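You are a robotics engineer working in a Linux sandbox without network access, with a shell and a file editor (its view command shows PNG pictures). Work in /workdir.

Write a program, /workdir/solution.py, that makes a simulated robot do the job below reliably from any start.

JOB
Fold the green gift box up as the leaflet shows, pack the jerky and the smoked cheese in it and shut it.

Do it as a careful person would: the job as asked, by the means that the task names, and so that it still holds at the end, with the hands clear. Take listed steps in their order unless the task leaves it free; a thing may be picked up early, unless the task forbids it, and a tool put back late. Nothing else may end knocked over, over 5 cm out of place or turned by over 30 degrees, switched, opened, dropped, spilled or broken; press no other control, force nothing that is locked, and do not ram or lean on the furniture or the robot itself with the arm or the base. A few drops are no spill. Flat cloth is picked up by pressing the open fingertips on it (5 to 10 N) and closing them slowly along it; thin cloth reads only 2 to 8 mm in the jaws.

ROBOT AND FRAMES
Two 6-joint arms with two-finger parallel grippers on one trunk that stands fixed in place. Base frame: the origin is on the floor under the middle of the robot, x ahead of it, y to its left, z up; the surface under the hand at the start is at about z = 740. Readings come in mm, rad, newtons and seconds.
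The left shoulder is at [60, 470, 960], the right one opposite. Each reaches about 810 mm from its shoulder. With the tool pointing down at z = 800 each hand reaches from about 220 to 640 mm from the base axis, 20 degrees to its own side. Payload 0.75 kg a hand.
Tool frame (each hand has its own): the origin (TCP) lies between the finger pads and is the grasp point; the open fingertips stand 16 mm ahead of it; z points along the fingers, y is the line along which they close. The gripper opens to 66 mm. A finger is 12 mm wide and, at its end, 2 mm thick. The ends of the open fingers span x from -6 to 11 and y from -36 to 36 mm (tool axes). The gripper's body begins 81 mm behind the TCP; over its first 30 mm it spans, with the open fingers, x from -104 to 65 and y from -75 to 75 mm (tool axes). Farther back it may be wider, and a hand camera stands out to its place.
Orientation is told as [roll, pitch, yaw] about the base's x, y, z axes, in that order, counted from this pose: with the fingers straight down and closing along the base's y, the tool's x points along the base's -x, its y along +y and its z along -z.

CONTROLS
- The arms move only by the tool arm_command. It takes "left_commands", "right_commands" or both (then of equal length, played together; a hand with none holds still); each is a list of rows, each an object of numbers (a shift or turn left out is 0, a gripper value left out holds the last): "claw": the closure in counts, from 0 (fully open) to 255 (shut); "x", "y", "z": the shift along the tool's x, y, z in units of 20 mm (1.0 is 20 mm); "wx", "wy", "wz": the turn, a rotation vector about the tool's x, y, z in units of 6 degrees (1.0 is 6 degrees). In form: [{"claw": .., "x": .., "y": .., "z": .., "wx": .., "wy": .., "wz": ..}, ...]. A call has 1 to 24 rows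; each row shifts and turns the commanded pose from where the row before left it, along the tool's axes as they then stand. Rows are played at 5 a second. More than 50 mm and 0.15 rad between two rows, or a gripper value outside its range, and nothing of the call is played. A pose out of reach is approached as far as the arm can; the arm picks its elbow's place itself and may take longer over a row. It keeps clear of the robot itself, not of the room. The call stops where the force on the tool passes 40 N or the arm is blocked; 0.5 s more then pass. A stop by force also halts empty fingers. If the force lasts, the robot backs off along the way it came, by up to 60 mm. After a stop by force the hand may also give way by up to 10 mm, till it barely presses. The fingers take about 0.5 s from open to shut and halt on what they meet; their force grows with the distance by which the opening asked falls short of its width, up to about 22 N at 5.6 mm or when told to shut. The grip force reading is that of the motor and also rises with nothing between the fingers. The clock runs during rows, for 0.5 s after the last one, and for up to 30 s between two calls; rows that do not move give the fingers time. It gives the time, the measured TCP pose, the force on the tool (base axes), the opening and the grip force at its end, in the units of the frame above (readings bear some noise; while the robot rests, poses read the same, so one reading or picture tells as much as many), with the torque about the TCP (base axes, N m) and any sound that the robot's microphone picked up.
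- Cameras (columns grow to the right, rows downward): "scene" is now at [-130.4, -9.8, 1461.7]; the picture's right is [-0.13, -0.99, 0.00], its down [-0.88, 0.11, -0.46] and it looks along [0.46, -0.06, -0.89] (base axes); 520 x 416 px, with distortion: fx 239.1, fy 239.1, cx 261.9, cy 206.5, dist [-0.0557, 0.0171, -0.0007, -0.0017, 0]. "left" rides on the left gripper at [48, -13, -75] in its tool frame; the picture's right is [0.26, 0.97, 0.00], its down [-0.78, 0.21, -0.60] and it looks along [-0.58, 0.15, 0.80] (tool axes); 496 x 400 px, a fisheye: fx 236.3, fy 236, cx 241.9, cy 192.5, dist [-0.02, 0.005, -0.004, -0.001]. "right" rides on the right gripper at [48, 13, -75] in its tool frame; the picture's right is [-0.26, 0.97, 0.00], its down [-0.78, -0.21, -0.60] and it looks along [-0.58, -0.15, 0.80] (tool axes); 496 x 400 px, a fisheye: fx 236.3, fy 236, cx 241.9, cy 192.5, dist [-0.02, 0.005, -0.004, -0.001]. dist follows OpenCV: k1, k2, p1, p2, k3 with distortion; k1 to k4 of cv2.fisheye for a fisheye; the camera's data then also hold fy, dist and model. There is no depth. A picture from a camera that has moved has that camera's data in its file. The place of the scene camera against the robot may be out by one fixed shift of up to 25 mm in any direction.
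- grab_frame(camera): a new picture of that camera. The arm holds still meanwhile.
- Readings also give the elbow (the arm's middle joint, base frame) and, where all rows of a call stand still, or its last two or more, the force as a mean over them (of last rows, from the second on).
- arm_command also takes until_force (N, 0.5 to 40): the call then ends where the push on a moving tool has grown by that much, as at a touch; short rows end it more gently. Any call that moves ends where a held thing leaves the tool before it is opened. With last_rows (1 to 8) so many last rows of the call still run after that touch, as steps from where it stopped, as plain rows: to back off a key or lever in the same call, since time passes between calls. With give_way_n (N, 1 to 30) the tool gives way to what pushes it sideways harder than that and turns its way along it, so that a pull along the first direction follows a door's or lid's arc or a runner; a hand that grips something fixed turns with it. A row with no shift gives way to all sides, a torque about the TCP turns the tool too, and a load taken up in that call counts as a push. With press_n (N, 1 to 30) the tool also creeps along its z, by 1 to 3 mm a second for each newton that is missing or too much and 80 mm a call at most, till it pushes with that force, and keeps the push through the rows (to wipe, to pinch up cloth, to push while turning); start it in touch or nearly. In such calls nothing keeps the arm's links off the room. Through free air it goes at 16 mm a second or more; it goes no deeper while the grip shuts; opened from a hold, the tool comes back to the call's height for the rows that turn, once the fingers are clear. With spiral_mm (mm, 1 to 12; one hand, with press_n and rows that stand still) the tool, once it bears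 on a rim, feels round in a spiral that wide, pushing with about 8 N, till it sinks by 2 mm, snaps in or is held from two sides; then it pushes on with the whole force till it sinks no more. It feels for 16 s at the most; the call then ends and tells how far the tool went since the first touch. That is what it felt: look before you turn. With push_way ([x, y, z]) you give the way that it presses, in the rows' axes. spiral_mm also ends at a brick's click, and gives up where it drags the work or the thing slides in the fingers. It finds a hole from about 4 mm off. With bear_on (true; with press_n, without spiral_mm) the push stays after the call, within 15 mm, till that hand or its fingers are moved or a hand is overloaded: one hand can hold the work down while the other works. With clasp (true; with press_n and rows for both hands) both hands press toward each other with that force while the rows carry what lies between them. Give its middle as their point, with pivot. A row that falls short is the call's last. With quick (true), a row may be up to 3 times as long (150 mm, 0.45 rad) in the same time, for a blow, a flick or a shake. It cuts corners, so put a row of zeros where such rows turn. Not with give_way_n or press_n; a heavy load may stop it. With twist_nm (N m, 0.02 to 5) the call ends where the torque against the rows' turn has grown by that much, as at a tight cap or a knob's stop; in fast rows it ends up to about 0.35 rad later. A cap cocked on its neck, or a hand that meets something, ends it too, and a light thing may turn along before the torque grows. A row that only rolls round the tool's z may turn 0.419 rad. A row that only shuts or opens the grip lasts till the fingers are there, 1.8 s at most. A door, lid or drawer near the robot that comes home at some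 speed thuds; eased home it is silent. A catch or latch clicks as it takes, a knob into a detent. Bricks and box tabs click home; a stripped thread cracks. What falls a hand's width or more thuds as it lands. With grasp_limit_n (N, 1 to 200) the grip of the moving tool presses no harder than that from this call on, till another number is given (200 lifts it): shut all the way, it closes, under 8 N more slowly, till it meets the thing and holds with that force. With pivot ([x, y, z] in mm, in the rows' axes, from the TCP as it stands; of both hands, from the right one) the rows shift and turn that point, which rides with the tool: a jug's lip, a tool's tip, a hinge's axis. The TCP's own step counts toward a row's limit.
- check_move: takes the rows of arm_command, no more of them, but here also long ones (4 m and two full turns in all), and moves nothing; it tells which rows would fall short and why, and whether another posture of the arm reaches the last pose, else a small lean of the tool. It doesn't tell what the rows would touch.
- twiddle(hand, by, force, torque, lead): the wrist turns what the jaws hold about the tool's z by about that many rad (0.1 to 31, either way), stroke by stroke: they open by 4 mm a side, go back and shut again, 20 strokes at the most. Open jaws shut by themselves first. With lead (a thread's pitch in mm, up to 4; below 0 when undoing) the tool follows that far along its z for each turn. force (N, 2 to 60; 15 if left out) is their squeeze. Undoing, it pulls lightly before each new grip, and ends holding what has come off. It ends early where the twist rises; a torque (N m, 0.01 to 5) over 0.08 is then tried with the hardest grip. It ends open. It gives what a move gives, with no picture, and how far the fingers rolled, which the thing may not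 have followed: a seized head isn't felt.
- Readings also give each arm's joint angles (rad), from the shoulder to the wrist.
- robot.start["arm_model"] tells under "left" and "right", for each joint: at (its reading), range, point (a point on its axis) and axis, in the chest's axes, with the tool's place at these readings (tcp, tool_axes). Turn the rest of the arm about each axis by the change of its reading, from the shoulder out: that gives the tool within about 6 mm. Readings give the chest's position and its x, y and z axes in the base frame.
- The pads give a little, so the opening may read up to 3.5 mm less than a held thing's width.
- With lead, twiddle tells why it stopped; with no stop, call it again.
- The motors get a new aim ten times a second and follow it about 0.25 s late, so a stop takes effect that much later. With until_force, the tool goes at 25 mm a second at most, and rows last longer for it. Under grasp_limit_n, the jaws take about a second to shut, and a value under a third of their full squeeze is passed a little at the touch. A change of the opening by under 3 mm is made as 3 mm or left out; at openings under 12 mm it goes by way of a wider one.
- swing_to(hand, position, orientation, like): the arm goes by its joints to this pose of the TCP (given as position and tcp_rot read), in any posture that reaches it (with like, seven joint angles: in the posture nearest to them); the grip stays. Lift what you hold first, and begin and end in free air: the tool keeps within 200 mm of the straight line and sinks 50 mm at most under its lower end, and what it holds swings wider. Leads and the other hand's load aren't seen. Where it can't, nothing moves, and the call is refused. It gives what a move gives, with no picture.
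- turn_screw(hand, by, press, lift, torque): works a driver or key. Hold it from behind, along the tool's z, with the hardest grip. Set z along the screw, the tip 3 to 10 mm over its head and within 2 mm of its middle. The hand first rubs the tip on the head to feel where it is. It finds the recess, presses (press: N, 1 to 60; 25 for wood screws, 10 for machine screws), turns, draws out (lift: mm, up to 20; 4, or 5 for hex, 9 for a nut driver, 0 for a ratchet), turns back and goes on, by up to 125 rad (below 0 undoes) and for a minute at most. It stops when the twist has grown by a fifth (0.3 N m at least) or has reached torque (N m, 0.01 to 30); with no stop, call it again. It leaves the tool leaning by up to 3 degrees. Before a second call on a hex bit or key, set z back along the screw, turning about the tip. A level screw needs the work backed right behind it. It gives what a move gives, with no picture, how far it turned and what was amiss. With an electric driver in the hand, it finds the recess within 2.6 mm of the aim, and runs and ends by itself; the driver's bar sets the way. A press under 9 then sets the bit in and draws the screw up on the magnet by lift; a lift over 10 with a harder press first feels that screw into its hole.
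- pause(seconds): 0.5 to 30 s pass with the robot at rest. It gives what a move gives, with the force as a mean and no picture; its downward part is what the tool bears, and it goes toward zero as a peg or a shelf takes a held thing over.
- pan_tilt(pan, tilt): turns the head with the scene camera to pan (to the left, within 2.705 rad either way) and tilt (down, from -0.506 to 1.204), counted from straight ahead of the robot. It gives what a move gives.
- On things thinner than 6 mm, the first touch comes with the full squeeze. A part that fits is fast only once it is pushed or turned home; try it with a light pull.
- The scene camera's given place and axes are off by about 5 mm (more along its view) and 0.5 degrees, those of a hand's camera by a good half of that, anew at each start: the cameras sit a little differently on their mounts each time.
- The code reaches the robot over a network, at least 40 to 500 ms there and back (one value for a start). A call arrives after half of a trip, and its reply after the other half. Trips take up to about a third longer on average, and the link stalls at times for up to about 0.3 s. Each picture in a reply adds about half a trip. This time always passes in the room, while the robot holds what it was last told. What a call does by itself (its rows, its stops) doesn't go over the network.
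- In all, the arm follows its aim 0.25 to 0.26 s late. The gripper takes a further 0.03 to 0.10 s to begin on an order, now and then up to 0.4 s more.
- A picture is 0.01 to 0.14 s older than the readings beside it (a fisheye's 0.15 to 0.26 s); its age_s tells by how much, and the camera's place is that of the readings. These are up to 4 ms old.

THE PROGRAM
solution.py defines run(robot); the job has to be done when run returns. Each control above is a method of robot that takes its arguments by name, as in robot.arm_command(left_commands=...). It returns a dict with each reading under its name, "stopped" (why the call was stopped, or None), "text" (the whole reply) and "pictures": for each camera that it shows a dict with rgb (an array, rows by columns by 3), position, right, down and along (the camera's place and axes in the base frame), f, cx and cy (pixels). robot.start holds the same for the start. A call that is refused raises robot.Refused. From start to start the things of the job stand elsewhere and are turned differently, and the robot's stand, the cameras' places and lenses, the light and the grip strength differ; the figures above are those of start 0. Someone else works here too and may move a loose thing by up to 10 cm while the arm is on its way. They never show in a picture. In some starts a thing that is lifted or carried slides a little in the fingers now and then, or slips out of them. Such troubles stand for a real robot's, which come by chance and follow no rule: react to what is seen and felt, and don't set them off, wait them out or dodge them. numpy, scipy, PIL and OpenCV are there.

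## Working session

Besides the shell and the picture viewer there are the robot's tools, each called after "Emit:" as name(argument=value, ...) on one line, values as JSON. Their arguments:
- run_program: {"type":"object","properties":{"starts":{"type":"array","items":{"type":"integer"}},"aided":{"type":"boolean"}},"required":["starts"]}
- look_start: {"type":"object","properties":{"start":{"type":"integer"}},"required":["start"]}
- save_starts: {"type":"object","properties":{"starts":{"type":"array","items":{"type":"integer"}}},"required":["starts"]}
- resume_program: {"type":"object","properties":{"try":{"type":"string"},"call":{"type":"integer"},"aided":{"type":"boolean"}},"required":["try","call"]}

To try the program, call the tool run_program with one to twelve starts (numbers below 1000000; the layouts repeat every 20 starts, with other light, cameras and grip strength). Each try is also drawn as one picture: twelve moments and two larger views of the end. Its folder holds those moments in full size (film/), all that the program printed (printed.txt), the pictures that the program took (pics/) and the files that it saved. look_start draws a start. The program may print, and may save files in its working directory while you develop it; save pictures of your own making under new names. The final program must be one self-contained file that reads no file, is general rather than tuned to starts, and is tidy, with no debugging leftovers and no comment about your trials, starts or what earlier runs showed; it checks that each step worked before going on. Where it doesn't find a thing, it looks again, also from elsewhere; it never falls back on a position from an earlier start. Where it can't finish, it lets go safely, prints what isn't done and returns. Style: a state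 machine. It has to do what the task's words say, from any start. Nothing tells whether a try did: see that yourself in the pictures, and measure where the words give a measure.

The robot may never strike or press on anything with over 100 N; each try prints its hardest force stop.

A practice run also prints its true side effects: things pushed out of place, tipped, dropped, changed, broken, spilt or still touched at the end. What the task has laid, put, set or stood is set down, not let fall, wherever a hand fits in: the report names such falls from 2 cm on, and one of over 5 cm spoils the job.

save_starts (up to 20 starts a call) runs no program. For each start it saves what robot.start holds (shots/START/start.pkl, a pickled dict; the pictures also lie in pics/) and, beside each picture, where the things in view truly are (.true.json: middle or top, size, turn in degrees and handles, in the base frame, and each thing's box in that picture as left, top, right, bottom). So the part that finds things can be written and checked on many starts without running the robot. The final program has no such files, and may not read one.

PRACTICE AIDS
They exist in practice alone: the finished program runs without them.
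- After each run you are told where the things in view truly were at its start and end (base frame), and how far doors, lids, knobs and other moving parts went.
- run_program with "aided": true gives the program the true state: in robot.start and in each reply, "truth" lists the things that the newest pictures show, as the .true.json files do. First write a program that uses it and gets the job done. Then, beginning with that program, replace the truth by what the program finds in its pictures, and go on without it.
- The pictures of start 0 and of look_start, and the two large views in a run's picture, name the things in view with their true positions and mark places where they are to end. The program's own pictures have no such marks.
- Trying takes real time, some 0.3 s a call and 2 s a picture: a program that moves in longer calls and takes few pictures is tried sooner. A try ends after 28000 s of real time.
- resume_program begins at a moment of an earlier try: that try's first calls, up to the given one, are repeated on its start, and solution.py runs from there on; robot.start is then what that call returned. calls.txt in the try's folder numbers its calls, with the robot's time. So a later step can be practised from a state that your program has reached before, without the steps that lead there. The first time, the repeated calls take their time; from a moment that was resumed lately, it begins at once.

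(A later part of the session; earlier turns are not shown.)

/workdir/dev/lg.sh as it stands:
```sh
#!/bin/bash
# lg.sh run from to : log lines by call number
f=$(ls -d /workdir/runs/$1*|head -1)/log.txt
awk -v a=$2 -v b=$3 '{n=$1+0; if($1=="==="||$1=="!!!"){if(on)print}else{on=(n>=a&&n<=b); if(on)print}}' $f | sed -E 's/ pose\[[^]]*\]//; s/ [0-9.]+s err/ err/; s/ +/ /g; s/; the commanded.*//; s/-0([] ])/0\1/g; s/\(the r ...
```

Emit:
run_program(starts=[20,21,23,28], aided=true)

```text
start 20: the program ran to its end; ended at 1070 s after 585 calls; force stops 0; side effects: none; picture: runs/052_start20/film.png
truly, at the start (base frame, mm): green gift box middle [338.0, 16.0, 741.0], turned 1.0 degrees; jerky middle [381.0, -315.0, 750.0], turned 174.0 degrees; green gift box inside top [338.0, 17.0, 743.0], turned 1.0 degrees; smoked cheese middle [466.0, -228.0, 751.0], turned 161.0 degrees; breaker points middle [333.0, -513.0, 748.0], turned -90.0 degrees; condenser middle [408.0, -513.0, 748.0], turned -90.0 degrees; green gift box back wall middle [336.0, 124.0, 741.0], turned to -0.0 degrees (shut 90.0, open 0.0); green gift box inner wall middle [340.0, -152.0, 741.0], turned to -0.0 degrees (shut 90.0, open 0.0); green gift box right side middle [451.0, 17.0, 741.0], turned to -0.0 degrees (shut 90.0, open 0.0); green gift box left side middle [224.0, 14.0, 741.0], turned to -0.0 degrees (shut 90.0, open 0.0); green gift box right back ear middle [449.0, 125.0, 741.0], turned to 0.0 degrees (shut 90.0, open 0.0); gift box leaflet middle [598.0, 36.0, 873.0], turned -91.0 degrees; green gift box front wall middle [339.0, -93.0, 741.0], turned to -0.0 degrees (shut 90.0, open 0.0); green gift box wall top middle [340.0, -122.0, 741.0], turned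 to -0.0 degrees (shut 90.0, open 0.0); green gift box left back ear middle [223.0, 122.0, 741.0], turned to 0.0 degrees (shut 90.0, open 0.0); green gift box right front ear middle [452.0, -90.0, 741.0], turned to -0.0 degrees (shut 90.0, open 0.0)
truly, at the end (base frame, mm): green gift box middle [337.0, -6.0, 741.0], turned 0.0 degrees; smoked cheese middle [367.0, 7.0, 754.0], turned -91.0 degrees; breaker points middle [333.0, -513.0, 748.0], turned -90.0 degrees; green gift box wall top middle [336.0, -85.0, 795.0], turned to 75.8 degrees (shut 90.0, open 0.0); green gift box front wall middle [336.0, -88.0, 768.0], turned to 89.7 degrees (shut 90.0, open 0.0); condenser middle [408.0, -513.0, 748.0], turned -90.0 degrees; green gift box inner wall middle [336.0, -81.0, 770.0], turned to 103.2 degrees (shut 90.0, open 0.0); green gift box lid flap middle [337.0, -76.0, 769.0], turned to 86.3 degrees (shut 90.0, open 0.0); green gift box lid middle [337.0, 1.0, 793.0], turned to 93.5 degrees (shut 90.0, open 0.0); breaker plate middle [359.0, -610.0, 749.0], turned -90.0 degrees; green gift box left side middle [250.0, -5.0, 768.0], turned to 89.5 degrees (shut 90.0, open 0.0); green gift box left lid wing middle [255.0, -1.0, 772.0], turned to 89.1 degrees (shut 90.0, open 0.0); green gift box right side middle [424.0, -7.0, 768.0], turned to 89.5 degrees (shut 90.0, open 0.0); green gift box right lid wing middle [420.0, -2.0, 772.0], turned to 88.0 degrees (shut 90.0, open 0.0); green gift box back wall middle [338.0, 77.0, 768.0], turned to 87.7 degrees (shut 90.0, open 0.0); green gift box left back ear middle [280.0, 73.0, 768.0], turned to 89.5 degrees (shut 90.0, open 0.0)
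truly, parts that move: green gift box back wall turns from 90 (shut) to 0 (open) degrees: -0 at the start, -1.8 to 90.5 on the way, 87.7 at the end; green gift box inner wall turns from 90 (shut) to 0 (open) degrees: -0 at the start, -0 to 123.7 on the way, 103.2 at the end; green gift box right side turns from 90 (shut) to 0 (open) degrees: -0 at the start, -0 to 158 on the way, 89.5 at the end; green gift box left side turns from 90 (shut) to 0 (open) degrees: -0 at the start, -0 to 150.7 on the way, 89.5 at the end; green gift box right back ear turns from 90 (shut) to 0 (open) degrees: 0 at the start, -68.5 to 157.4 on the way, 89.5 at the end; green gift box front wall turns from 90 (shut) to 0 (open) degrees: -0 at the start, -4.3 to 90.6 on the way, 89.7 at the end; green gift box wall top turns from 90 (shut) to 0 (open) degrees: -0 at the start, -0.3 to 80.5 on the way, 75.8 at the end; green gift box left back ear turns from 90 (shut) to 0 (open) degrees: 0 at the start, -43.5 to 161 on the way, 89.5 at the end
@ 524 press_lid: the box is not to be seen
@ 543 press_lid: the box is not to be seen
@ 561 press_lid: the box is not to be seen
@ 578 press_lid: the box is not to be seen
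Not done: press_lid

start 21: the program ran to its end; ended at 1162 s after 578 calls; force stops 0; side effects: none; picture: runs/052_start21/film.png
truly, at the start (base frame, mm): green gift box middle [339.0, 35.0, 741.0], turned 9.0 degrees; jerky middle [518.0, -200.0, 750.0], turned -66.0 degrees; green gift box inside top [339.0, 37.0, 743.0], turned 9.0 degrees; smoked cheese middle [321.0, -227.0, 751.0], turned 83.0 degrees; green gift box back wall middle [322.0, 142.0, 741.0], turned to -0.0 degrees (shut 90.0, open 0.0); green gift box right back ear middle [433.0, 160.0, 741.0], turned to 0.0 degrees (shut 90.0, open 0.0); green gift box right side middle [451.0, 54.0, 741.0], turned to -0.0 degrees (shut 90.0, open 0.0); green gift box left back ear middle [210.0, 123.0, 741.0], turned to 0.0 degrees (shut 90.0, open 0.0); green gift box lid middle [305.0, 244.0, 741.0], turned to 0.0 degrees (shut 90.0, open 0.0); green gift box left side middle [228.0, 17.0, 741.0], turned to -0.0 degrees (shut 90.0, open 0.0); green gift box right lid wing middle [405.0, 264.0, 741.0], turned to 0.0 degrees (shut 90.0, open 0.0); gift box leaflet middle [615.0, 162.0, 873.0], turned -91.0 degrees; condenser middle [408.0, -513.0, 748.0], turned -90.0 degrees; green gift box front wall middle [357.0, -72.0, 741.0], turned to -0.0 degrees (shut 90.0, open 0.0); green gift box left lid wing middle [203.0, 230.0, 741.0], turned to 0.0 degrees (shut 90.0, open 0.0); green gift box inner wall middle [367.0, -130.0, 741.0], turned to -0.0 degrees (shut 90.0, open 0.0)
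truly, at the end (base frame, mm): green gift box middle [350.0, -9.0, 741.0], turned -1.0 degrees; smoked cheese middle [378.0, -3.0, 754.0], turned 89.0 degrees; breaker points middle [333.0, -513.0, 748.0], turned -90.0 degrees; green gift box wall top middle [349.0, -87.0, 795.0], turned to 80.6 degrees (shut 90.0, open 0.0); condenser middle [408.0, -513.0, 748.0], turned -90.0 degrees; green gift box front wall middle [349.0, -90.0, 768.0], turned to 89.5 degrees (shut 90.0, open 0.0); green gift box inner wall middle [349.0, -83.0, 769.0], turned to 98.6 degrees (shut 90.0, open 0.0); green gift box lid flap middle [349.0, -79.0, 769.0], turned to 87.8 degrees (shut 90.0, open 0.0); breaker plate middle [359.0, -610.0, 749.0], turned -90.0 degrees; green gift box lid middle [350.0, -3.0, 793.0], turned to 92.3 degrees (shut 90.0, open 0.0); green gift box left lid wing middle [267.0, -5.0, 772.0], turned to 88.0 degrees (shut 90.0, open 0.0); green gift box left side middle [263.0, -8.0, 768.0], turned to 89.4 degrees (shut 90.0, open 0.0); green gift box right lid wing middle [433.0, -6.0, 772.0], turned to 88.0 degrees (shut 90.0, open 0.0); green gift box right side middle [437.0, -9.0, 768.0], turned to 89.4 degrees (shut 90.0, open 0.0); green gift box left back ear middle [294.0, 70.0, 768.0], turned to 90.1 degrees (shut 90.0, open 0.0); green gift box back wall middle [351.0, 74.0, 768.0], turned to 88.9 degrees (shut 90.0, open 0.0)
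truly, parts that move: green gift box back wall turns from 90 (shut) to 0 (open) degrees: -0 at the start, -1.8 to 90.5 on the way, 88.9 at the end; green gift box right back ear turns from 90 (shut) to 0 (open) degrees: 0 at the start, -64.4 to 157.1 on the way, 90.2 at the end; green gift box right side turns from 90 (shut) to 0 (open) degrees: -0 at the start, -0 to 156.7 on the way, 89.4 at the end; green gift box left back ear turns from 90 (shut) to 0 (open) degrees: 0 at the start, -34.6 to 161 on the way, 90.1 at the end; green gift box lid turns from 90 (shut) to 0 (open) degrees: 0 at the start, -6.1 to 92.3 on the way, 92.3 at the end; green gift box left side turns from 90 (shut) to 0 (open) degrees: -0 at the start, -0 to 148.6 on the way, 89.4 at the end; green gift box right lid wing turns from 90 (shut) to 0 (open) degrees: 0 at the start, -0.2 to 147.1 on the way, 88 at the end; green gift box front wall turns from 90 (shut) to 0 (open) degrees: -0 at the start, -4.7 to 90.5 on the way, 89.5 at the end
@ 518 press_lid: the box is not to be seen
@ 537 press_lid: the box is not to be seen
@ 554 press_lid: the box is not to be seen
@ 571 press_lid: the box is not to be seen
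Not done: press_lid

start 23: the program ran to its end; ended at 766 s after 425 calls; force stops 4, the hardest at 40 N; side effects: none; picture: runs/052_start23/film.png
truly, at the start (base frame, mm): green gift box middle [334.0, 18.0, 741.0], turned -8.0 degrees; jerky middle [313.0, -262.0, 750.0], turned -88.0 degrees; green gift box inside top [334.0, 19.0, 743.0], turned -8.0 degrees; smoked cheese middle [438.0, -240.0, 751.0], turned 173.0 degrees; green gift box back wall middle [349.0, 125.0, 741.0], turned to -0.0 degrees (shut 90.0, open 0.0); green gift box right side middle [446.0, 3.0, 741.0], turned to -0.0 degrees (shut 90.0, open 0.0); gift box leaflet middle [588.0, 55.0, 873.0], turned -91.0 degrees; green gift box inner wall middle [312.0, -148.0, 741.0], turned to -0.0 degrees (shut 90.0, open 0.0); green gift box right back ear middle [461.0, 109.0, 741.0], turned to 0.0 degrees (shut 90.0, open 0.0); green gift box left side middle [222.0, 33.0, 741.0], turned to -0.0 degrees (shut 90.0, open 0.0); green gift box left back ear middle [237.0, 139.0, 741.0], turned to 0.0 degrees (shut 90.0, open 0.0); green gift box wall top middle [316.0, -119.0, 741.0], turned to -0.0 degrees (shut 90.0, open 0.0); green gift box front wall middle [320.0, -90.0, 741.0], turned to -0.0 degrees (shut 90.0, open 0.0); green gift box lid middle [362.0, 227.0, 741.0], turned to 0.0 degrees (shut 90.0, open 0.0); green gift box right front ear middle [432.0, -104.0, 741.0], turned to -0.0 degrees (shut 90.0, open 0.0); green gift box right lid wing middle [464.0, 217.0, 741.0], turned to 0.0 degrees (shut 90.0, open 0.0)
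truly, at the end (base frame, mm): green gift box middle [329.0, 37.0, 742.0], turned -1.0 degrees; jerky middle [306.0, -302.0, 750.0], turned -88.0 degrees; green gift box inside top [329.0, 39.0, 743.0], turned -1.0 degrees; smoked cheese middle [426.0, -271.0, 751.0], turned 173.0 degrees; green gift box lid flap middle [334.0, 347.0, 742.0], turned to 0.1 degrees (shut 90.0, open 0.0); green gift box inner wall middle [326.0, -129.0, 749.0], turned to 10.4 degrees (shut 90.0, open 0.0); breaker points middle [333.0, -513.0, 748.0], turned -90.0 degrees; green gift box left lid wing middle [230.0, 253.0, 742.0], turned to 0.0 degrees (shut 90.0, open 0.0); green gift box lid middle [333.0, 248.0, 741.0], turned to 0.0 degrees (shut 90.0, open 0.0); condenser middle [408.0, -513.0, 748.0], turned -90.0 degrees; green gift box wall top middle [327.0, -101.0, 742.0], turned to 4.7 degrees (shut 90.0, open 0.0); green gift box right lid wing middle [435.0, 250.0, 742.0], turned to 0.1 degrees (shut 90.0, open 0.0); green gift box front wall middle [327.0, -71.0, 742.0], turned to 0.3 degrees (shut 90.0, open 0.0); green gift box left front ear middle [271.0, -41.0, 768.0], turned to 87.5 degrees (shut 90.0, open 0.0); green gift box right front ear middle [385.0, -44.0, 768.0], turned to 85.2 degrees (shut 90.0, open 0.0); green gift box back wall middle [331.0, 145.0, 741.0], turned to -0.0 degrees (shut 90.0, open 0.0)
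truly, parts that move: green gift box back wall turns from 90 (shut) to 0 (open) degrees: -0 at the start, -1.4 to 0.3 on the way, -0 at the end; green gift box right side turns from 90 (shut) to 0 (open) degrees: -0 at the start, -0 to 157.4 on the way, 89.6 at the end; green gift box inner wall turns from 90 (shut) to 0 (open) degrees: -0 at the start, -1.1 to 31.2 on the way, 10.4 at the end; green gift box right back ear turns from 90 (shut) to 0 (open) degrees: 0 at the start, -66.6 to 160.5 on the way, 89.6 at the end; green gift box left side turns from 90 (shut) to 0 (open) degrees: -0 at the start, -0 to 157.3 on the way, 89.7 at the end; green gift box left back ear turns from 90 (shut) to 0 (open) degrees: 0 at the start, -66.3 to 164.2 on the way, 89 at the end; green gift box wall top turns from 90 (shut) to 0 (open) degrees: -0 at the start, -0.7 to 15.3 on the way, 4.7 at the end; green gift box front wall turns from 90 (shut) to 0 (open) degrees: -0 at the start, -4.5 to 0.3 on the way, 0.3 at the end
@ 350 crease_front: the move was stopped: stopped in row 4 (right hand): the force on the tool passed its limit at 40 N (the readings are from after the stop); the commanded pose is now the measured one
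@ 372 crease_front: the move was stopped: stopped in row 4 (right hand): the force on the tool passed its limit at 40 N (the readings are from after the stop); the commanded pose is now the measured one
@ 394 crease_front: the move was stopped: stopped in row 5 (right hand): the force on the tool passed its limit at 40 N (the readings are from after the stop); the commanded pose is now the measured one
@ 416 crease_front: the move was stopped: stopped in row 4 (right hand): the force on the tool passed its limit at 40 N (the readings are from after the stop); the commanded pose is now the measured one
Not done: crease_front, roll_front, latch_front, raise_back, fold_wing -1, fold_wing 1, fold_flap, pack smoked cheese, pack jerky, shut_lid, press_lid

start 28: the program ran to its end; ended at 750 s after 379 calls; force stops 0; side effects: jerky box is still touched; picture: runs/052_start28/film.png
truly, at the start (base frame, mm): green gift box middle [442.0, -16.0, 741.0], turned 12.0 degrees; jerky middle [332.0, -260.0, 750.0], turned 179.0 degrees; green gift box inside top [442.0, -14.0, 743.0], turned 12.0 degrees; smoked cheese middle [609.0, -287.0, 751.0], turned -98.0 degrees; green gift box left back ear middle [309.0, 65.0, 741.0], turned to 0.0 degrees (shut 90.0, open 0.0); green gift box back wall middle [419.0, 90.0, 741.0], turned to -0.0 degrees (shut 90.0, open 0.0); green gift box left side middle [332.0, -40.0, 741.0], turned to -0.0 degrees (shut 90.0, open 0.0); green gift box left lid wing middle [296.0, 172.0, 741.0], turned to 0.0 degrees (shut 90.0, open 0.0); green gift box lid middle [397.0, 191.0, 741.0], turned to 0.0 degrees (shut 90.0, open 0.0); green gift box right back ear middle [530.0, 113.0, 741.0], turned to 0.0 degrees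 (shut 90.0, open 0.0); green gift box right lid wing middle [496.0, 216.0, 741.0], turned to 0.0 degrees (shut 90.0, open 0.0); green gift box left front ear middle [355.0, -145.0, 741.0], turned to -0.0 degrees (shut 90.0, open 0.0); green gift box right side middle [553.0, 8.0, 741.0], turned to -0.0 degrees (shut 90.0, open 0.0); green gift box lid flap middle [376.0, 287.0, 741.0], turned to 0.0 degrees (shut 90.0, open 0.0); green gift box front wall middle [465.0, -122.0, 741.0], turned to -0.0 degrees (shut 90.0, open 0.0); green gift box inner wall middle [478.0, -179.0, 741.0], turned to -0.0 degrees (shut 90.0, open 0.0)
truly, at the end (base frame, mm): green gift box middle [364.0, 39.0, 741.0], turned 0.0 degrees; jerky middle [332.0, -260.0, 750.0], turned 179.0 degrees; green gift box inside top [364.0, 40.0, 743.0], turned 0.0 degrees; smoked cheese middle [609.0, -287.0, 751.0], turned -98.0 degrees; green gift box right back ear middle [423.0, 120.0, 770.0], turned to 84.7 degrees (shut 90.0, open 0.0); green gift box back wall middle [364.0, 147.0, 741.0], turned to 0.0 degrees (shut 90.0, open 0.0); green gift box left back ear middle [305.0, 117.0, 770.0], turned to 89.4 degrees (shut 90.0, open 0.0); green gift box right side middle [453.0, 39.0, 768.0], turned to 86.2 degrees (shut 90.0, open 0.0); green gift box left side middle [276.0, 39.0, 768.0], turned to 86.1 degrees (shut 90.0, open 0.0); green gift box right front ear middle [424.0, -43.0, 770.0], turned to 84.1 degrees (shut 90.0, open 0.0); green gift box left front ear middle [305.0, -43.0, 770.0], turned to 84.0 degrees (shut 90.0, open 0.0); green gift box front wall middle [365.0, -60.0, 762.0], turned to 50.0 degrees (shut 90.0, open 0.0); green gift box inner wall middle [365.0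, -64.0, 808.0], turned to 68.0 degrees (shut 90.0, open 0.0); green gift box wall top middle [365.0, -79.0, 785.0], turned to 11.3 degrees (shut 90.0, open 0.0); green gift box lid middle [364.0, 250.0, 741.0], turned to -0.0 degrees (shut 90.0, open 0.0); green gift box right lid wing middle [467.0, 253.0, 742.0], turned to 0.0 degrees (shut 90.0, open 0.0)
truly, parts that move: green gift box left back ear turns from 90 (shut) to 0 (open) degrees: 0 at the start, -59.2 to 158.5 on the way, 89.4 at the end; green gift box back wall turns from 90 (shut) to 0 (open) degrees: -0 at the start, -1.7 to 1.3 on the way, 0 at the end; green gift box left side turns from 90 (shut) to 0 (open) degrees: -0 at the start, -0 to 155.1 on the way, 86.1 at the end; green gift box left lid wing turns from 90 (shut) to 0 (open) degrees: 0 at the start, 0 to 0.1 on the way, 0.1 at the end; green gift box lid turns from 90 (shut) to 0 (open) degrees: 0 at the start, -0.7 to 0.3 on the way, -0 at the end; green gift box right back ear turns from 90 (shut) to 0 (open) degrees: 0 at the start, -69 to 156.5 on the way, 84.7 at the end; green gift box right lid wing turns from 90 (shut) to 0 (open) degrees: 0 at the start, 0 to 0.1 on the way, 0 at the end; green gift box left front ear turns from 90 (shut) to 0 (open) degrees: -0 at the start, -59.2 to 139 on the way, 84 at the end
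@ 348 roll_front: the front wall reads 21 mm between the fingers
letting go: the right hand cannot reach [423. -75. 866.]
@ 364 roll_front: the right hand cannot reach [ 434. -136.  837.]
letting go: the right hand cannot reach [448. -40. 915.]
Not done: roll_front, latch_front, raise_back, fold_wing -1, fold_wing 1, fold_flap, pack smoked cheese, pack jerky, shut_lid, press_lid
```

```bash
cd /workdir; grep -n "===" runs/052_start20/log.txt | sed -n 11,24p | cut -c1-70 | tr '\n' ';'; echo; dev/lg.sh 052_start20 300 400 200
```

```text
272:=== crease_front () call 307 t=562;302:=== roll_front () call 341 t=630;307:=== latch_front () call 345 t=642;321:=== raise_back () call 358 t=664;338:=== fold_wing (-1,) call 377 t=702;360:=== fold_wing (1,) call 402 t=750;383:=== fold_flap () call 428 t=804;402:=== pack ('smoked cheese',) call 449 t=844;426:=== pack ('jerky',) call 471 t=881;450:=== shut_lid () call 493 t=916;470:=== press_lid () call 513 t=959;490:=== press_lid () call 532 t=988;509:=== press_lid () call 550 t=1016;528:=== press_lid () call 568 t=1043;
300 fold_ear:1201 l[-72 33 39] e[4 -5 2] F[7 -9 -4] o2 box[0 0 5 -1 0] LBe=161
302 fold_ear:1204 l[-43 76 37] e[1 -2 0] F[6 -6 -5] o2 box[-3 -1 3 0 1] LBe=90
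303 fold_ear:1205 l[-46 77 36] e[-1 -1 -1] F[4 -6 -4] o30 box[-3 -1 3 0 1] Ls=86
304 fold_ear:1206 l[-45 78 79] e[0 -1 -3] F[-1 0 -5] o30 box[-3 -1 3 0 1]
305 fold_ears:1221 r[65 -175 5] e[0 3 2] F[-3 -2 4] o0 box[-3 -1 3 0 1]
306 fold_ears:1221 r[62 -179 48] e[-3 -1 -5] F[-1 1 -4] o0 box[-4 -2 2 0 0] I=8
307 fold_ears:1222 r[25 -268 94] e[0 0 1] F[8 6 -3] o0 box[-4 -2 2 0 0]
=== crease_front () call 307 t=562
308 look:931 l[-50 90 150] e[0 0 0] F[1 -3 -4] o66 box[-4 -2 2 0 0]
310 LOOK left True n190 s0.96 err[2.3 2.8 0.2] F=-2~2/-1 I=13~5/8
311 carry_by_side:1047 l[-78 41 96] e[0 -1 0] F[-4 5 1] o50 box[-2 -3 2 0 0]
312 carry_by_side:1047 l[-87 28 83] e[0 -2 0] F[-3 7 2] o50 box[-2 -3 2 0 0]
313 carry_by_side:1048 l[-88 27 29] e[-1 -3 1] F[2 0 3] o50 box[-2 -3 2 0 0]
314 carry_by_side:1049 l[-90 30 27] e[-3 0 -1] F[0 3 2] o2 box[-5 -2 2 0 0] F=0 Ls=90
315 carry_by_side:1051 l[-90 30 29] e[-3 0 -2] F[2 -3 -4] o2 box[-5 -3 3 1 1]
316 carry_by_side:1054 l[-87 30 28] e[-1 0 0] F[-4 9 3] o2 box[-2 -1 2 1 0]
317 carry_by_side:1055 l[-87 29 27] e[0 -1 -1] F[-2 8 2] o50 box[-2 -2 2 1 0] Ls=86
318 carry_by_side:1056 l[-86 27 81] e[0 -3 -2] F[1 1 -5] o50 box[-2 -2 2 1 0]
319 look:931 l[-56 78 136] e[1 0 -1] F[5 -10 -2] o66 box[-2 -2 2 1 0]
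320 look:931 l[-51 91 148] e[-1 1 -2] F[4 -6 -3] o66 box[-2 -2 2 1 0]
322 LOOK left True n214 s0.96 err[ 2.2 2.5 -0.3] F=-1~2/0 I=13~4/8
323 hold_floor:1231 l[-3 23 86] e[-3 1 -4] F[-1 3 1] o4 box[-2 -2 2 0 0]
324 hold_floor:1232 l[-3 21 18] e[-3 -1 1] F[-4 5 4] o0 box[-2 -2 2 0 0]
325 hold_floor:1232 l[-2 20 4] e[-2 -2 1] F[-5 5 4] o0 box[-2 -2 2 0 0]
326 hold_floor:1232 l[-1 19 4] e[-1 -3 1] F[0 0 21] o0 box[-2 -2 1 0 0]
327 look:931 r[-39 -239 109] e[1 1 -1] F[6 5 -3] o66 box[-2 -2 1 0 0]
329 LOOK right True n291 s0.96 err[ 1.4 1. -0.3] I=11~2/8
330 get_under_inner_wall:1248 r[-2 -199 56] e[-2 -3 -3] F[-6 -3 3] o26 box[-1 -1 1 0 0]
331 get_under_inner_wall:1249 r[0 -194 11] e[0 -1 1] F[-8 -10 13] o26 box[-1 -1 1 0 0]
332 get_under_inner_wall:1250 r[0 -144 51] e[0 -3 -3] F[-1 -6 -6] o26 box[-1 -1 1 0 0] F=19 T=13 I=21
333 get_under_inner_wall:1252 r[1 -151 43] e[1 -1 -3] F[2 5 0] o2 box[-1 -1 1 0 0] F=23 T=8 I=15
334 crease_front:1273 r[1 -159 16] e[1 -2 -1] F[-9 -6 17] o2 box[-1 -1 1 0 0] F=0 I=30
335 crease_front:1274 r[3 -139 25] e[3 -1 2] F[-3 -7 16] o2 box[-1 -1 1 0 0] I=90
337 crease_front:1276 r[3 -100 81] e[3 -1 -4] F[-5 -16 -2] o2 box[-1 -1 1 0 0] F=70 T=3 I=24 RFe=88
339 crease_front:1282 r[2 -131 61] e[2 1 -1] F[9 12 -5] o2 box[-1 -1 1 0 0] F=36 I=46 RFe=84
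340 crease_front:1283 r[1 -133 61] e[1 -1 -1] F[6 8 -3] o27 box[-1 -1 1 0 0]
341 crease_front:1284 r[0 -134 100] e[0 -2 -2] F[0 -1 -5] o27 box[-1 -1 1 0 0]
=== roll_front () call 341 t=630
342 roll_front:1300 r[64 -164 49] e[0 -1 -1] F[-8 -3 5] o46 box[-1 -1 1 0 0]
343 roll_front:1301 r[63 -69 50] e[-1 0 -4] F[-7 -9 6] o43 box[-1 -1 1 0 0] F=90 T=12 I=78 Rs=87 RFe=90 LFe=91
344 roll_front:1305 r[62 -73 28] e[-2 1 6] F[-11 -16 17] o21 box[-1 0 1 0 0] T=37 I=118
345 roll_front:1307 r[63 -79 25] e[-1 -1 5] F[-11 -14 14] o8 box[-1 0 1 0 0] T=54 I=124
=== latch_front () call 345 t=642
346 latch_front:1324 l[0 21 5] e[0 -2 2] F[-2 0 1] o0 box[0 0 1 0 0] T=59 I=121
347 latch_front:1324 l[0 22 82] e[0 -2 -1] F[0 0 -6] o0 box[0 1 2 0 0]
348 latch_front:1325 r[63 -78 24] e[-1 0 4] F[-11 -15 8] o8 box[0 1 2 0 0]
349 latch_front:1326 l[-71 48 106] e[-1 -2 1] F[2 0 -5] o0 box[1 2 2 0 0]
350 latch_front:1327 l[-70 -76 71] e[2 0 1] F[-5 13 1] o0 box[1 2 2 0 0]
351 latch_front:1328 l[-70 -76 60] e[2 0 0] F[-1 0 4] o0 box[1 2 1 0 0]
352 latch_front:1330 l[-70 -75 58] e[2 1 1] F[1 -4 25] o0 r[64 -77 22] e[0 1 2] F[-10 -13 9] o9 box[1 2 2 0 0] T=80 I=100 Ls=89 heard: click, click
353 latch_front:1336 l[-70 -75 58] e[2 1 1] F[-3 11 4] o0 box[1 2 2 0 0]
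354 latch_front:1336 l[-71 -74 91] e[1 2 -1] F[0 0 -5] o0 box[1 2 2 0 0]
355 latch_front:1337 l[-67 48 104] e[3 -2 -1] F[5 -9 -1] o0 box[1 2 2 0 0]
356 latch_front:1348 l[-46 121 153] e[4 1 -2] F[5 -8 -2] o0 box[1 2 2 0 0]
357 release_front:1365 r[63 -78 18] e[-1 1 -2] F[-11 -14 2] o24 box[1 2 2 0 0]
358 release_front:1366 r[62 -79 95] e[-2 0 -5] F[0 0 -6] o24 box[1 2 2 0 0]
=== raise_back () call 358 t=664
359 look:931 l[-59 235 221] e[0 -1 -1] F[5 -6 1] o66 box[1 2 2 0 0]
360 look:931 l[-61 250 230] e[-1 0 0] F[5 -6 0] o66 box[1 2 2 0 0]
362 LOOK left True n213 s0.93 err[2.8 0.9 0.5] T=86~1/79 I=94~1/100 B=0~0/-0
363 clamp_front:1357 r[8 -77 79] e[-2 1 -1] F[9 12 -3] o36 box[-3 -1 2 -1 0]
364 clamp_front:1358 r[8 -80 15] e[-2 -1 -3] F[0 0 3] o36 box[-3 -1 2 -1 0]
365 clamp_front:1359 r[8 -79 15] e[-2 -1 -3] F[2 4 5] o8 box[-3 -1 1 -1 0]
366 clamp_front:1361 r[8 -79 15] e[-2 -1 -1] F[1 -1 20] o8 box[-3 -1 2 -1 0]
367 raise_back:1389 l[0 374 127] e[0 -1 2] F[1 1 4] o66 box[-3 -1 2 -1 0]
368 raise_back:1391 r[8 -85 15] e[-2 -2 -3] F[5 8 -1] o8 box[-4 -6 21 0 14]
369 raise_back:1392 l[-1 282 88] e[-1 -3 3] F[2 1 4] o66 box[-4 -6 21 0 14]
370 raise_back:1393 r[10 -82 15] e[0 -4 -1] F[-6 -12 19] o8 box[-2 -4 1 -1 0] Lid=8
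371 raise_back:1394 l[0 16 205] e[0 -2 -1] F[-6 11 -2] o66 box[-2 -4 2 -1 0] B=90 Lid=12
373 raise_back:1397 l[0 224 145] e[0 -1 1] F[1 -1 3] o66 box[-1 -4 1 -1 0] Lid=-0
374 raise_back:1398 l[0 276 194] e[0 1 0] F[0 0 -6] o66 box[-1 -4 1 -1 0] B=38
375 look:931 l[-59 250 231] e[1 0 1] F[6 -5 2] o66 box[-1 -4 1 -1 0]
377 LOOK left True n183 s0.87 err[1. 2.5 0.2] T=86~1/79 I=94~1/101 B=38~1/38 Lid=-0~1/-0?
=== fold_wing (-1,) call 377 t=702
378 look:931 l[-58 250 230] e[2 0 0] F[-5 4 -2] o66 box[-1 -2 1 0 0]
380 LOOK left True n190 s0.90 err[1.1 2.5 0.2] T=86~1/79 I=94~1/101 B=38~1/38
381 clamp_front:1361 r[10 -80 15] e[0 -1 -3] F[6 11 -4] o8 box[-1 -2 2 0 0]
382 carry_by_front:1063 r[10 -80 15] e[0 -1 -3] F[7 9 -5] o8 box[-1 -1 2 0 0]
383 carry_by_front:1065 r[8 -80 15] e[-2 -2 -3] F[-8 -11 4] o8 box[-3 -1 2 0 0]
384 look:931 l[-57 251 231] e[3 1 1] F[-5 3 -3] o66 box[-3 -1 2 0 0]
386 LOOK left True n198 s0.90 err[1. 2.4 0.3] T=86~1/79 I=94~1/102 B=37~1/37
387 clamp_front:1361 r[11 -80 15] e[1 -2 -1] F[-1 -1 19] o8 box[-1 -2 1 0 0]
388 fold_wing:1422 l[-116 293 161] e[0 0 2] F[5 1 -2] o40 box[-1 -2 1 0 0]
389 fold_wing:1423 l[-116 211 102] e[0 -1 2] F[-5 3 4] o40 box[-1 -2 1 0 0]
390 fold_wing:1425 l[-116 211 102] e[0 -1 2] F[-5 3 5] o2 box[-1 -2 1 0 0]
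391 fold_wing:1426 l[-92 192 128] e[0 -1 2] F[6 -1 -6] o2 box[-1 -1 2 0 0] Lw=72
392 fold_wing:1429 l[-96 194 128] e[-4 -2 1] F[-2 1 -5] o14 box[-1 -1 2 0 0] Lw=57
393 fold_wing:1430 l[-93 194 128] e[-1 -2 2] F[1 -1 1] o2 box[-2 0 2 1 0] Lw=71
394 fold_wing:1431 l[-54 208 113] e[-2 1 1] F[-10 6 3] o2 box[-1 0 1 1 0] Fl=-45 Lw=153
396 fold_wing:1433 l[-80 195 130] e[2 0 2] F[7 -2 0] o2 box[-1 1 1 0 0] Fl=2 Lw=90
397 fold_wing:1434 l[-81 194 130] e[0 -1 2] F[5 -4 -1] o24 box[-1 1 1 0 0]
398 fold_wing:1435 l[-81 253 206] e[1 0 1] F[-1 -1 -4] o24 box[-1 1 1 0 0]
399 look:931 l[-62 250 228] e[0 0 1] F[-5 5 -3] o66 box[-1 1 1 0 0]
400 look:931 l[-59 249 231] e[1 -1 1] F[-7 4 -2] o66 box[-1 1 1 0 0]
```

```bash
cd /workdir; dev/lg.sh 052_start20 401 450 200 | grep -v "look:931"| cut -c1-150; dev/lg.sh 052_start20 493 532 200
```

```text
402 LOOK left True n150 s0.79 err[1.8 2.5 0.3] T=86~1/79 I=94~1/102 Fl=-2~2/2 Lw=92~8/89
=== fold_wing (1,) call 402 t=750
405 LOOK left True n154 s0.82 err[2. 2.5 0.2] T=86~1/79 I=94~1/102 B=38~1/37 Fl=-2~1/2 Lw=93~7/89
406 clamp_front:1361 r[10 -80 15] e[0 -2 -3] F[-6 -13 3] o8 box[-1 -1 2 0 0]
407 carry_by_front:1063 r[10 -80 15] e[0 -1 -3] F[-7 -11 2] o8 box[-1 -1 2 0 0]
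408 carry_by_front:1065 r[10 -78 15] e[0 1 -3] F[8 11 -6] o8 box[-2 1 2 0 0]
411 LOOK left True n169 s0.78 err[ 2.1 1.6 -0. ] T=86~1/78 I=94~1/102 B=36~1/37 Fl=-2~1/2 Lw=94~7/89
412 clamp_front:1361 r[9 -81 15] e[-1 -2 -1] F[-3 -8 17] o8 box[-2 -3 1 0 0]
413 fold_wing:1422 l[34 270 193] e[0 -2 1] F[-9 1 0] o40 box[-2 -3 1 0 0]
414 fold_wing:1422 l[117 294 160] e[0 0 2] F[1 0 3] o40 box[-2 -3 1 0 0]
415 fold_wing:1423 l[118 212 99] e[1 -1 0] F[-8 1 4] o40 box[-2 -3 1 0 0]
416 fold_wing:1425 l[118 212 99] e[2 -1 0] F[-9 0 3] o2 box[-2 -3 1 0 0]
417 fold_wing:1426 l[92 193 126] e[0 0 1] F[-7 -1 1] o2 box[-3 -2 2 0 0] Rw=71
418 fold_wing:1429 l[94 198 127] e[2 1 2] F[-8 3 0] o14 box[-3 -2 1 0 0] Rw=56
419 fold_wing:1430 l[94 197 127] e[2 1 1] F[-4 2 2] o2 box[-2 -2 1 0 0] Rw=70
420 fold_wing:1431 l[56 213 111] e[4 6 0] F[2 1 6] o2 box[-4 -1 1 1 0] Fl=-40 Rw=151
422 fold_wing:1433 l[83 201 126] e[1 6 -1] F[-10 7 1] o2 box[-3 -1 1 0 0] Lid=-4 Fl=2 Rw=89
423 fold_wing:1434 l[83 199 127] e[2 3 0] F[-6 4 1] o24 box[-3 -1 1 0 0]
424 fold_wing:1435 l[82 254 205] e[1 1 1] F[3 -2 -3] o24 box[-3 -1 1 0 0]
428 LOOK left True n149 s0.75 err[ 1.1 1.6 -0.4] T=86~1/78 I=94~1/102 Fl=-2~2/2 Rw=88~1/88? Lw=96~7/89
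=== fold_flap () call 428 t=804
431 LOOK left True n147 s0.80 err[ 1.6 1.9 -0.3] T=86~1/78 I=94~1/102 B=36~0/38 Lid=0~0/-3? Fl=-2~2/2 Lw=97~7/89
432 clamp_front:1361 r[10 -80 15] e[0 -2 -1] F[1 -2 17] o8 box[-2 -2 1 0 0]
433 fold_flap:1452 l[1 317 169] e[1 -1 0] F[1 0 4] o50 box[-2 -2 1 0 0]
434 fold_flap:1453 l[-2 259 129] e[-2 -1 -1] F[1 1 4] o50 box[-2 -2 1 0 0]
435 fold_flap:1454 l[-2 259 129] e[-2 -1 -1] F[-2 0 4] o2 box[-2 -2 1 0 0]
436 fold_flap:1456 l[-1 266 78] e[-1 -2 2] F[-5 6 3] o2 box[-1 -2 1 0 0] Lid=-1 Fl=113
437 fold_flap:1456 l[-1 265 76] e[-1 -2 1] F[-6 6 3] o2 box[-1 -2 1 0 0] Fl=120
439 fold_flap:1459 l[0 244 136] e[0 -2 0] F[5 -5 -1] o2 box[-1 -2 1 0 0] Fl=68
440 fold_flap:1461 l[-1 244 136] e[-1 -1 0] F[6 -6 -2] o24 box[-1 -2 1 0 0]
441 fold_flap:1462 l[-1 233 184] e[-1 -1 0] F[0 0 -5] o24 box[-1 -2 1 0 0]
444 LOOK left True n224 s0.82 err[ 2.8 0.9 -0.5] T=86~1/78 I=94~1/102 B=31~0/32 Fl=54~1/68 Lw=96~6/89
445 carry_by_front:1063 r[9 -77 15] e[1 0 -1] F[-2 -3 2] o8 box[-3 1 2 1 0]
446 carry_by_front:1065 r[9 -77 15] e[1 0 -1] F[5 9 -5] o8 box[-3 1 2 0 0]
447 release_front:1365 r[9 -78 15] e[1 0 -1] F[4 7 -4] o24 box[-3 1 1 0 0] T=77
448 release_front:1366 r[9 -79 94] e[0 -1 -2] F[-1 0 -4] o24 box[-3 1 1 0 0]
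449 rest:924 l[288 418 220] e[-2 -2 0] F[6 -2 2] o66 box[338 -4 1 0 0]
=== pack ('smoked cheese',) call 449 t=844
493 LOOK right True n193 s0.95 err[2.6 1.7 0.4] T=86~1/77 I=94~1/102 B=31~1/31 Fl=55~1/68 RBe=94~3/90 LBe=93~3/90
493 PACK right smoked cheese 0.79 [370.6 13.7 90. ] err[2.6 7.7] 0
493 PACK right jerky 0.83 [308.6 11.7 90. ] err[1.6 8.7] -1
=== shut_lid () call 493 t=916
494 look:931 l[-59 252 226] e[1 2 -4] F[-5 5 -3] o66 box[-3 -2 1 0 0]
496 LOOK left True n214 s0.81 err[ 3.4 -0. -0.1] T=86~1/77 I=94~1/102 B=30~0/31 Fl=55~0/68 RBe=94~3/90 LBe=93~3/90
497 clamp_front:1357 r[10 -79 79] e[0 -1 -1] F[1 1 3] o36 box[-3 0 1 0 0]
498 clamp_front:1358 r[9 -79 18] e[-1 -1 0] F[1 1 2] o36 box[-3 0 1 0 0]
499 clamp_front:1359 r[9 -80 18] e[-1 -1 0] F[3 2 6] o8 box[-3 -2 1 0 0] I=103
500 clamp_front:1361 r[9 -80 18] e[-1 -1 2] F[0 -1 19] o8 box[-3 -2 1 0 0]
501 shut_lid:1653 l[0 337 125] e[0 0 3] F[2 1 3] o66 box[-3 -2 1 0 0]
502 shut_lid:1654 l[1 227 55] e[1 -2 2] F[-5 1 4] o66 box[-3 -2 1 0 0] B=37
503 shut_lid:1655 l[-2 100 98] e[-2 -1 2] F[-5 6 2] o66 box[-3 -2 1 0 0] B=90 Lid=5
504 shut_lid:1657 r[3 -70 52] e[-7 5 0] F[1 1 3] o26 box[-4 4 1 0 0] Lid=9
505 shut_lid:1659 l[-4 72 85] e[-4 -6 2] F[-4 7 4] o66 box[-4 4 1 0 0] Lid=38
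506 shut_lid:1660 l[-4 68 77] e[-4 -4 3] F[-3 7 5] o66 box[-4 4 1 0 0] Lid=48
507 shut_lid:1661 r[-1 -127 77] e[-1 -2 2] F[5 3 -5] o0 box[-4 4 1 0 0]
508 shut_lid:1662 l[-4 58 58] e[-4 -3 1] F[-5 6 6] o66 box[-4 4 1 0 0] Lid=69
509 shut_lid:1663 r[0 -81 95] e[0 -1 -1] F[-4 -5 4] o0 box[-4 4 1 0 0]
510 shut_lid:1664 l[-4 57 58] e[-4 -5 1] F[-2 7 4] o66 r[-8 -56 87] e[-8 5 0] F[-4 -10 4] o0 box[-4 2 1 0 0] Fl=122
511 shut_lid:1666 l[-3 55 52] e[-3 -3 3] F[-4 11 9] o66 r[-11 -60 67] e[-11 8 3] F[2 1 4] o0 box[-4 1 1 0 0] Lid=74 Fl=118
512 shut_lid:1668 l[-4 56 48] e[-4 -2 -1] F[-4 4 6] o66 r[-2 -107 66] e[-2 -1 0] F[6 4 -7] o0 box[-4 1 1 0 0] Lid=80 Fl=95
513 shut_lid:1669 l[-4 57 43] e[-4 -1 -2] F[-4 5 6] o66 box[-4 1 1 0 0] Lid=88 Fl=91
=== press_lid () call 513 t=959
514 press_lid:1680 r[-4 -102 119] e[-4 -2 -1] F[4 3 -4] o0 box[-4 1 1 0 0]
515 press_lid:1681 r[-3 -63 67] e[-3 -3 -3] F[1 1 6] o0 box[-4 1 1 0 0]
516 press_lid:1682 l[-2 56 42] e[-2 -2 -2] F[-5 5 2] o66 box[-4 0 2 0 0]
517 press_lid:1682 l[-1 53 108] e[-1 -5 4] F[2 -1 -5] o66 box[-4 -2 1 0 0]
518 press_lid:1685 r[-3 -64 56] e[-3 -4 -7] F[-1 -1 4] o0 box[-4 -2 1 0 0] Lid=92 Fl=88 Rs=89
519 press_lid:1690 r[-2 -63 57] e[-2 -3 -6] F[1 1 0] o0 box[-4 -2 1 0 0]
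520 press_lid:1690 r[-1 -61 111] e[-1 -1 -2] F[-1 -1 -5] o0 box[-4 -2 1 0 0]
521 look:931 r[0 -200 130] e[0 0 0] F[7 6 -2] o66 box[-4 -2 1 0 0]
523 LOOK right False n64 s0.32 err[ 4.4 2. -0.1] T=86~1/76 I=94~1/103 Lid=90~8/92 Fl=92~2/88
524 LOOK scene False n0 s0.00 err[ 4.4 2. -0.1] T=86~1/76 I=94~1/103 Lid=90~8/92 Fl=92~2/88
!!! TROUBLE the box is not to be seen
525 draw_back:914 r[-1 -201 130] e[-1 -1 0] F[4 6 -1] o66 box[-4 -2 1 0 0]
526 draw_back:916 r[-1 -211 186] e[-1 -1 -3] F[-1 0 -4] o66 box[-4 -2 1 0 0]
527 let_go:903 box[-4 -2 1 0 0]
528 rest:924 r[310 -320 199] e[0 0 -1] F[7 5 1] o66 box[337 -6 1 0 0]
529 draw_back:914 l[-1 51 113] e[-1 -6 8] F[1 -2 -4] o66 box[-4 -2 1 0 0]
530 draw_back:916 l[0 91 153] e[0 -1 0] F[6 -6 -4] o66 box[-4 -2 1 0 0]
531 let_go:903 box[-4 -2 1 0 0]
532 rest:924 l[290 420 219] e[0 0 -1] F[7 -2 0] o66 box[337 -6 1 0 0]
=== press_lid () call 532 t=988
```

```bash
cd /workdir; python3 dev/lk.py 052_start20@523 052_start20@524 052_start20@444 052_start20@428
```

```text
052_start20@523 look:933 False [341.4  -4.   -0.1] [89. 86. 94. 90. 90. 92. 90. 88. 90. 90. 89. 88. 90. 90.]
052_start20@524 look:934 False [341.4  -4.   -0.1] [89. 86. 94. 90. 90. 92. 90. 88. 90. 90. 89. 88. 90. 90.]
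052_start20@444 look:933 True [341.8  47.9  -0.5] [90. 86. 94. 31.  0. 54. 90. 88. 90. 93. 90. 96. 90. 92.]
052_start20@428 look:933 True [339.1  48.6  -0.4] [90. 86. 94. 36.  0. -2. 90. 88. 90. 93. 90. 96. 90. 92.]
```

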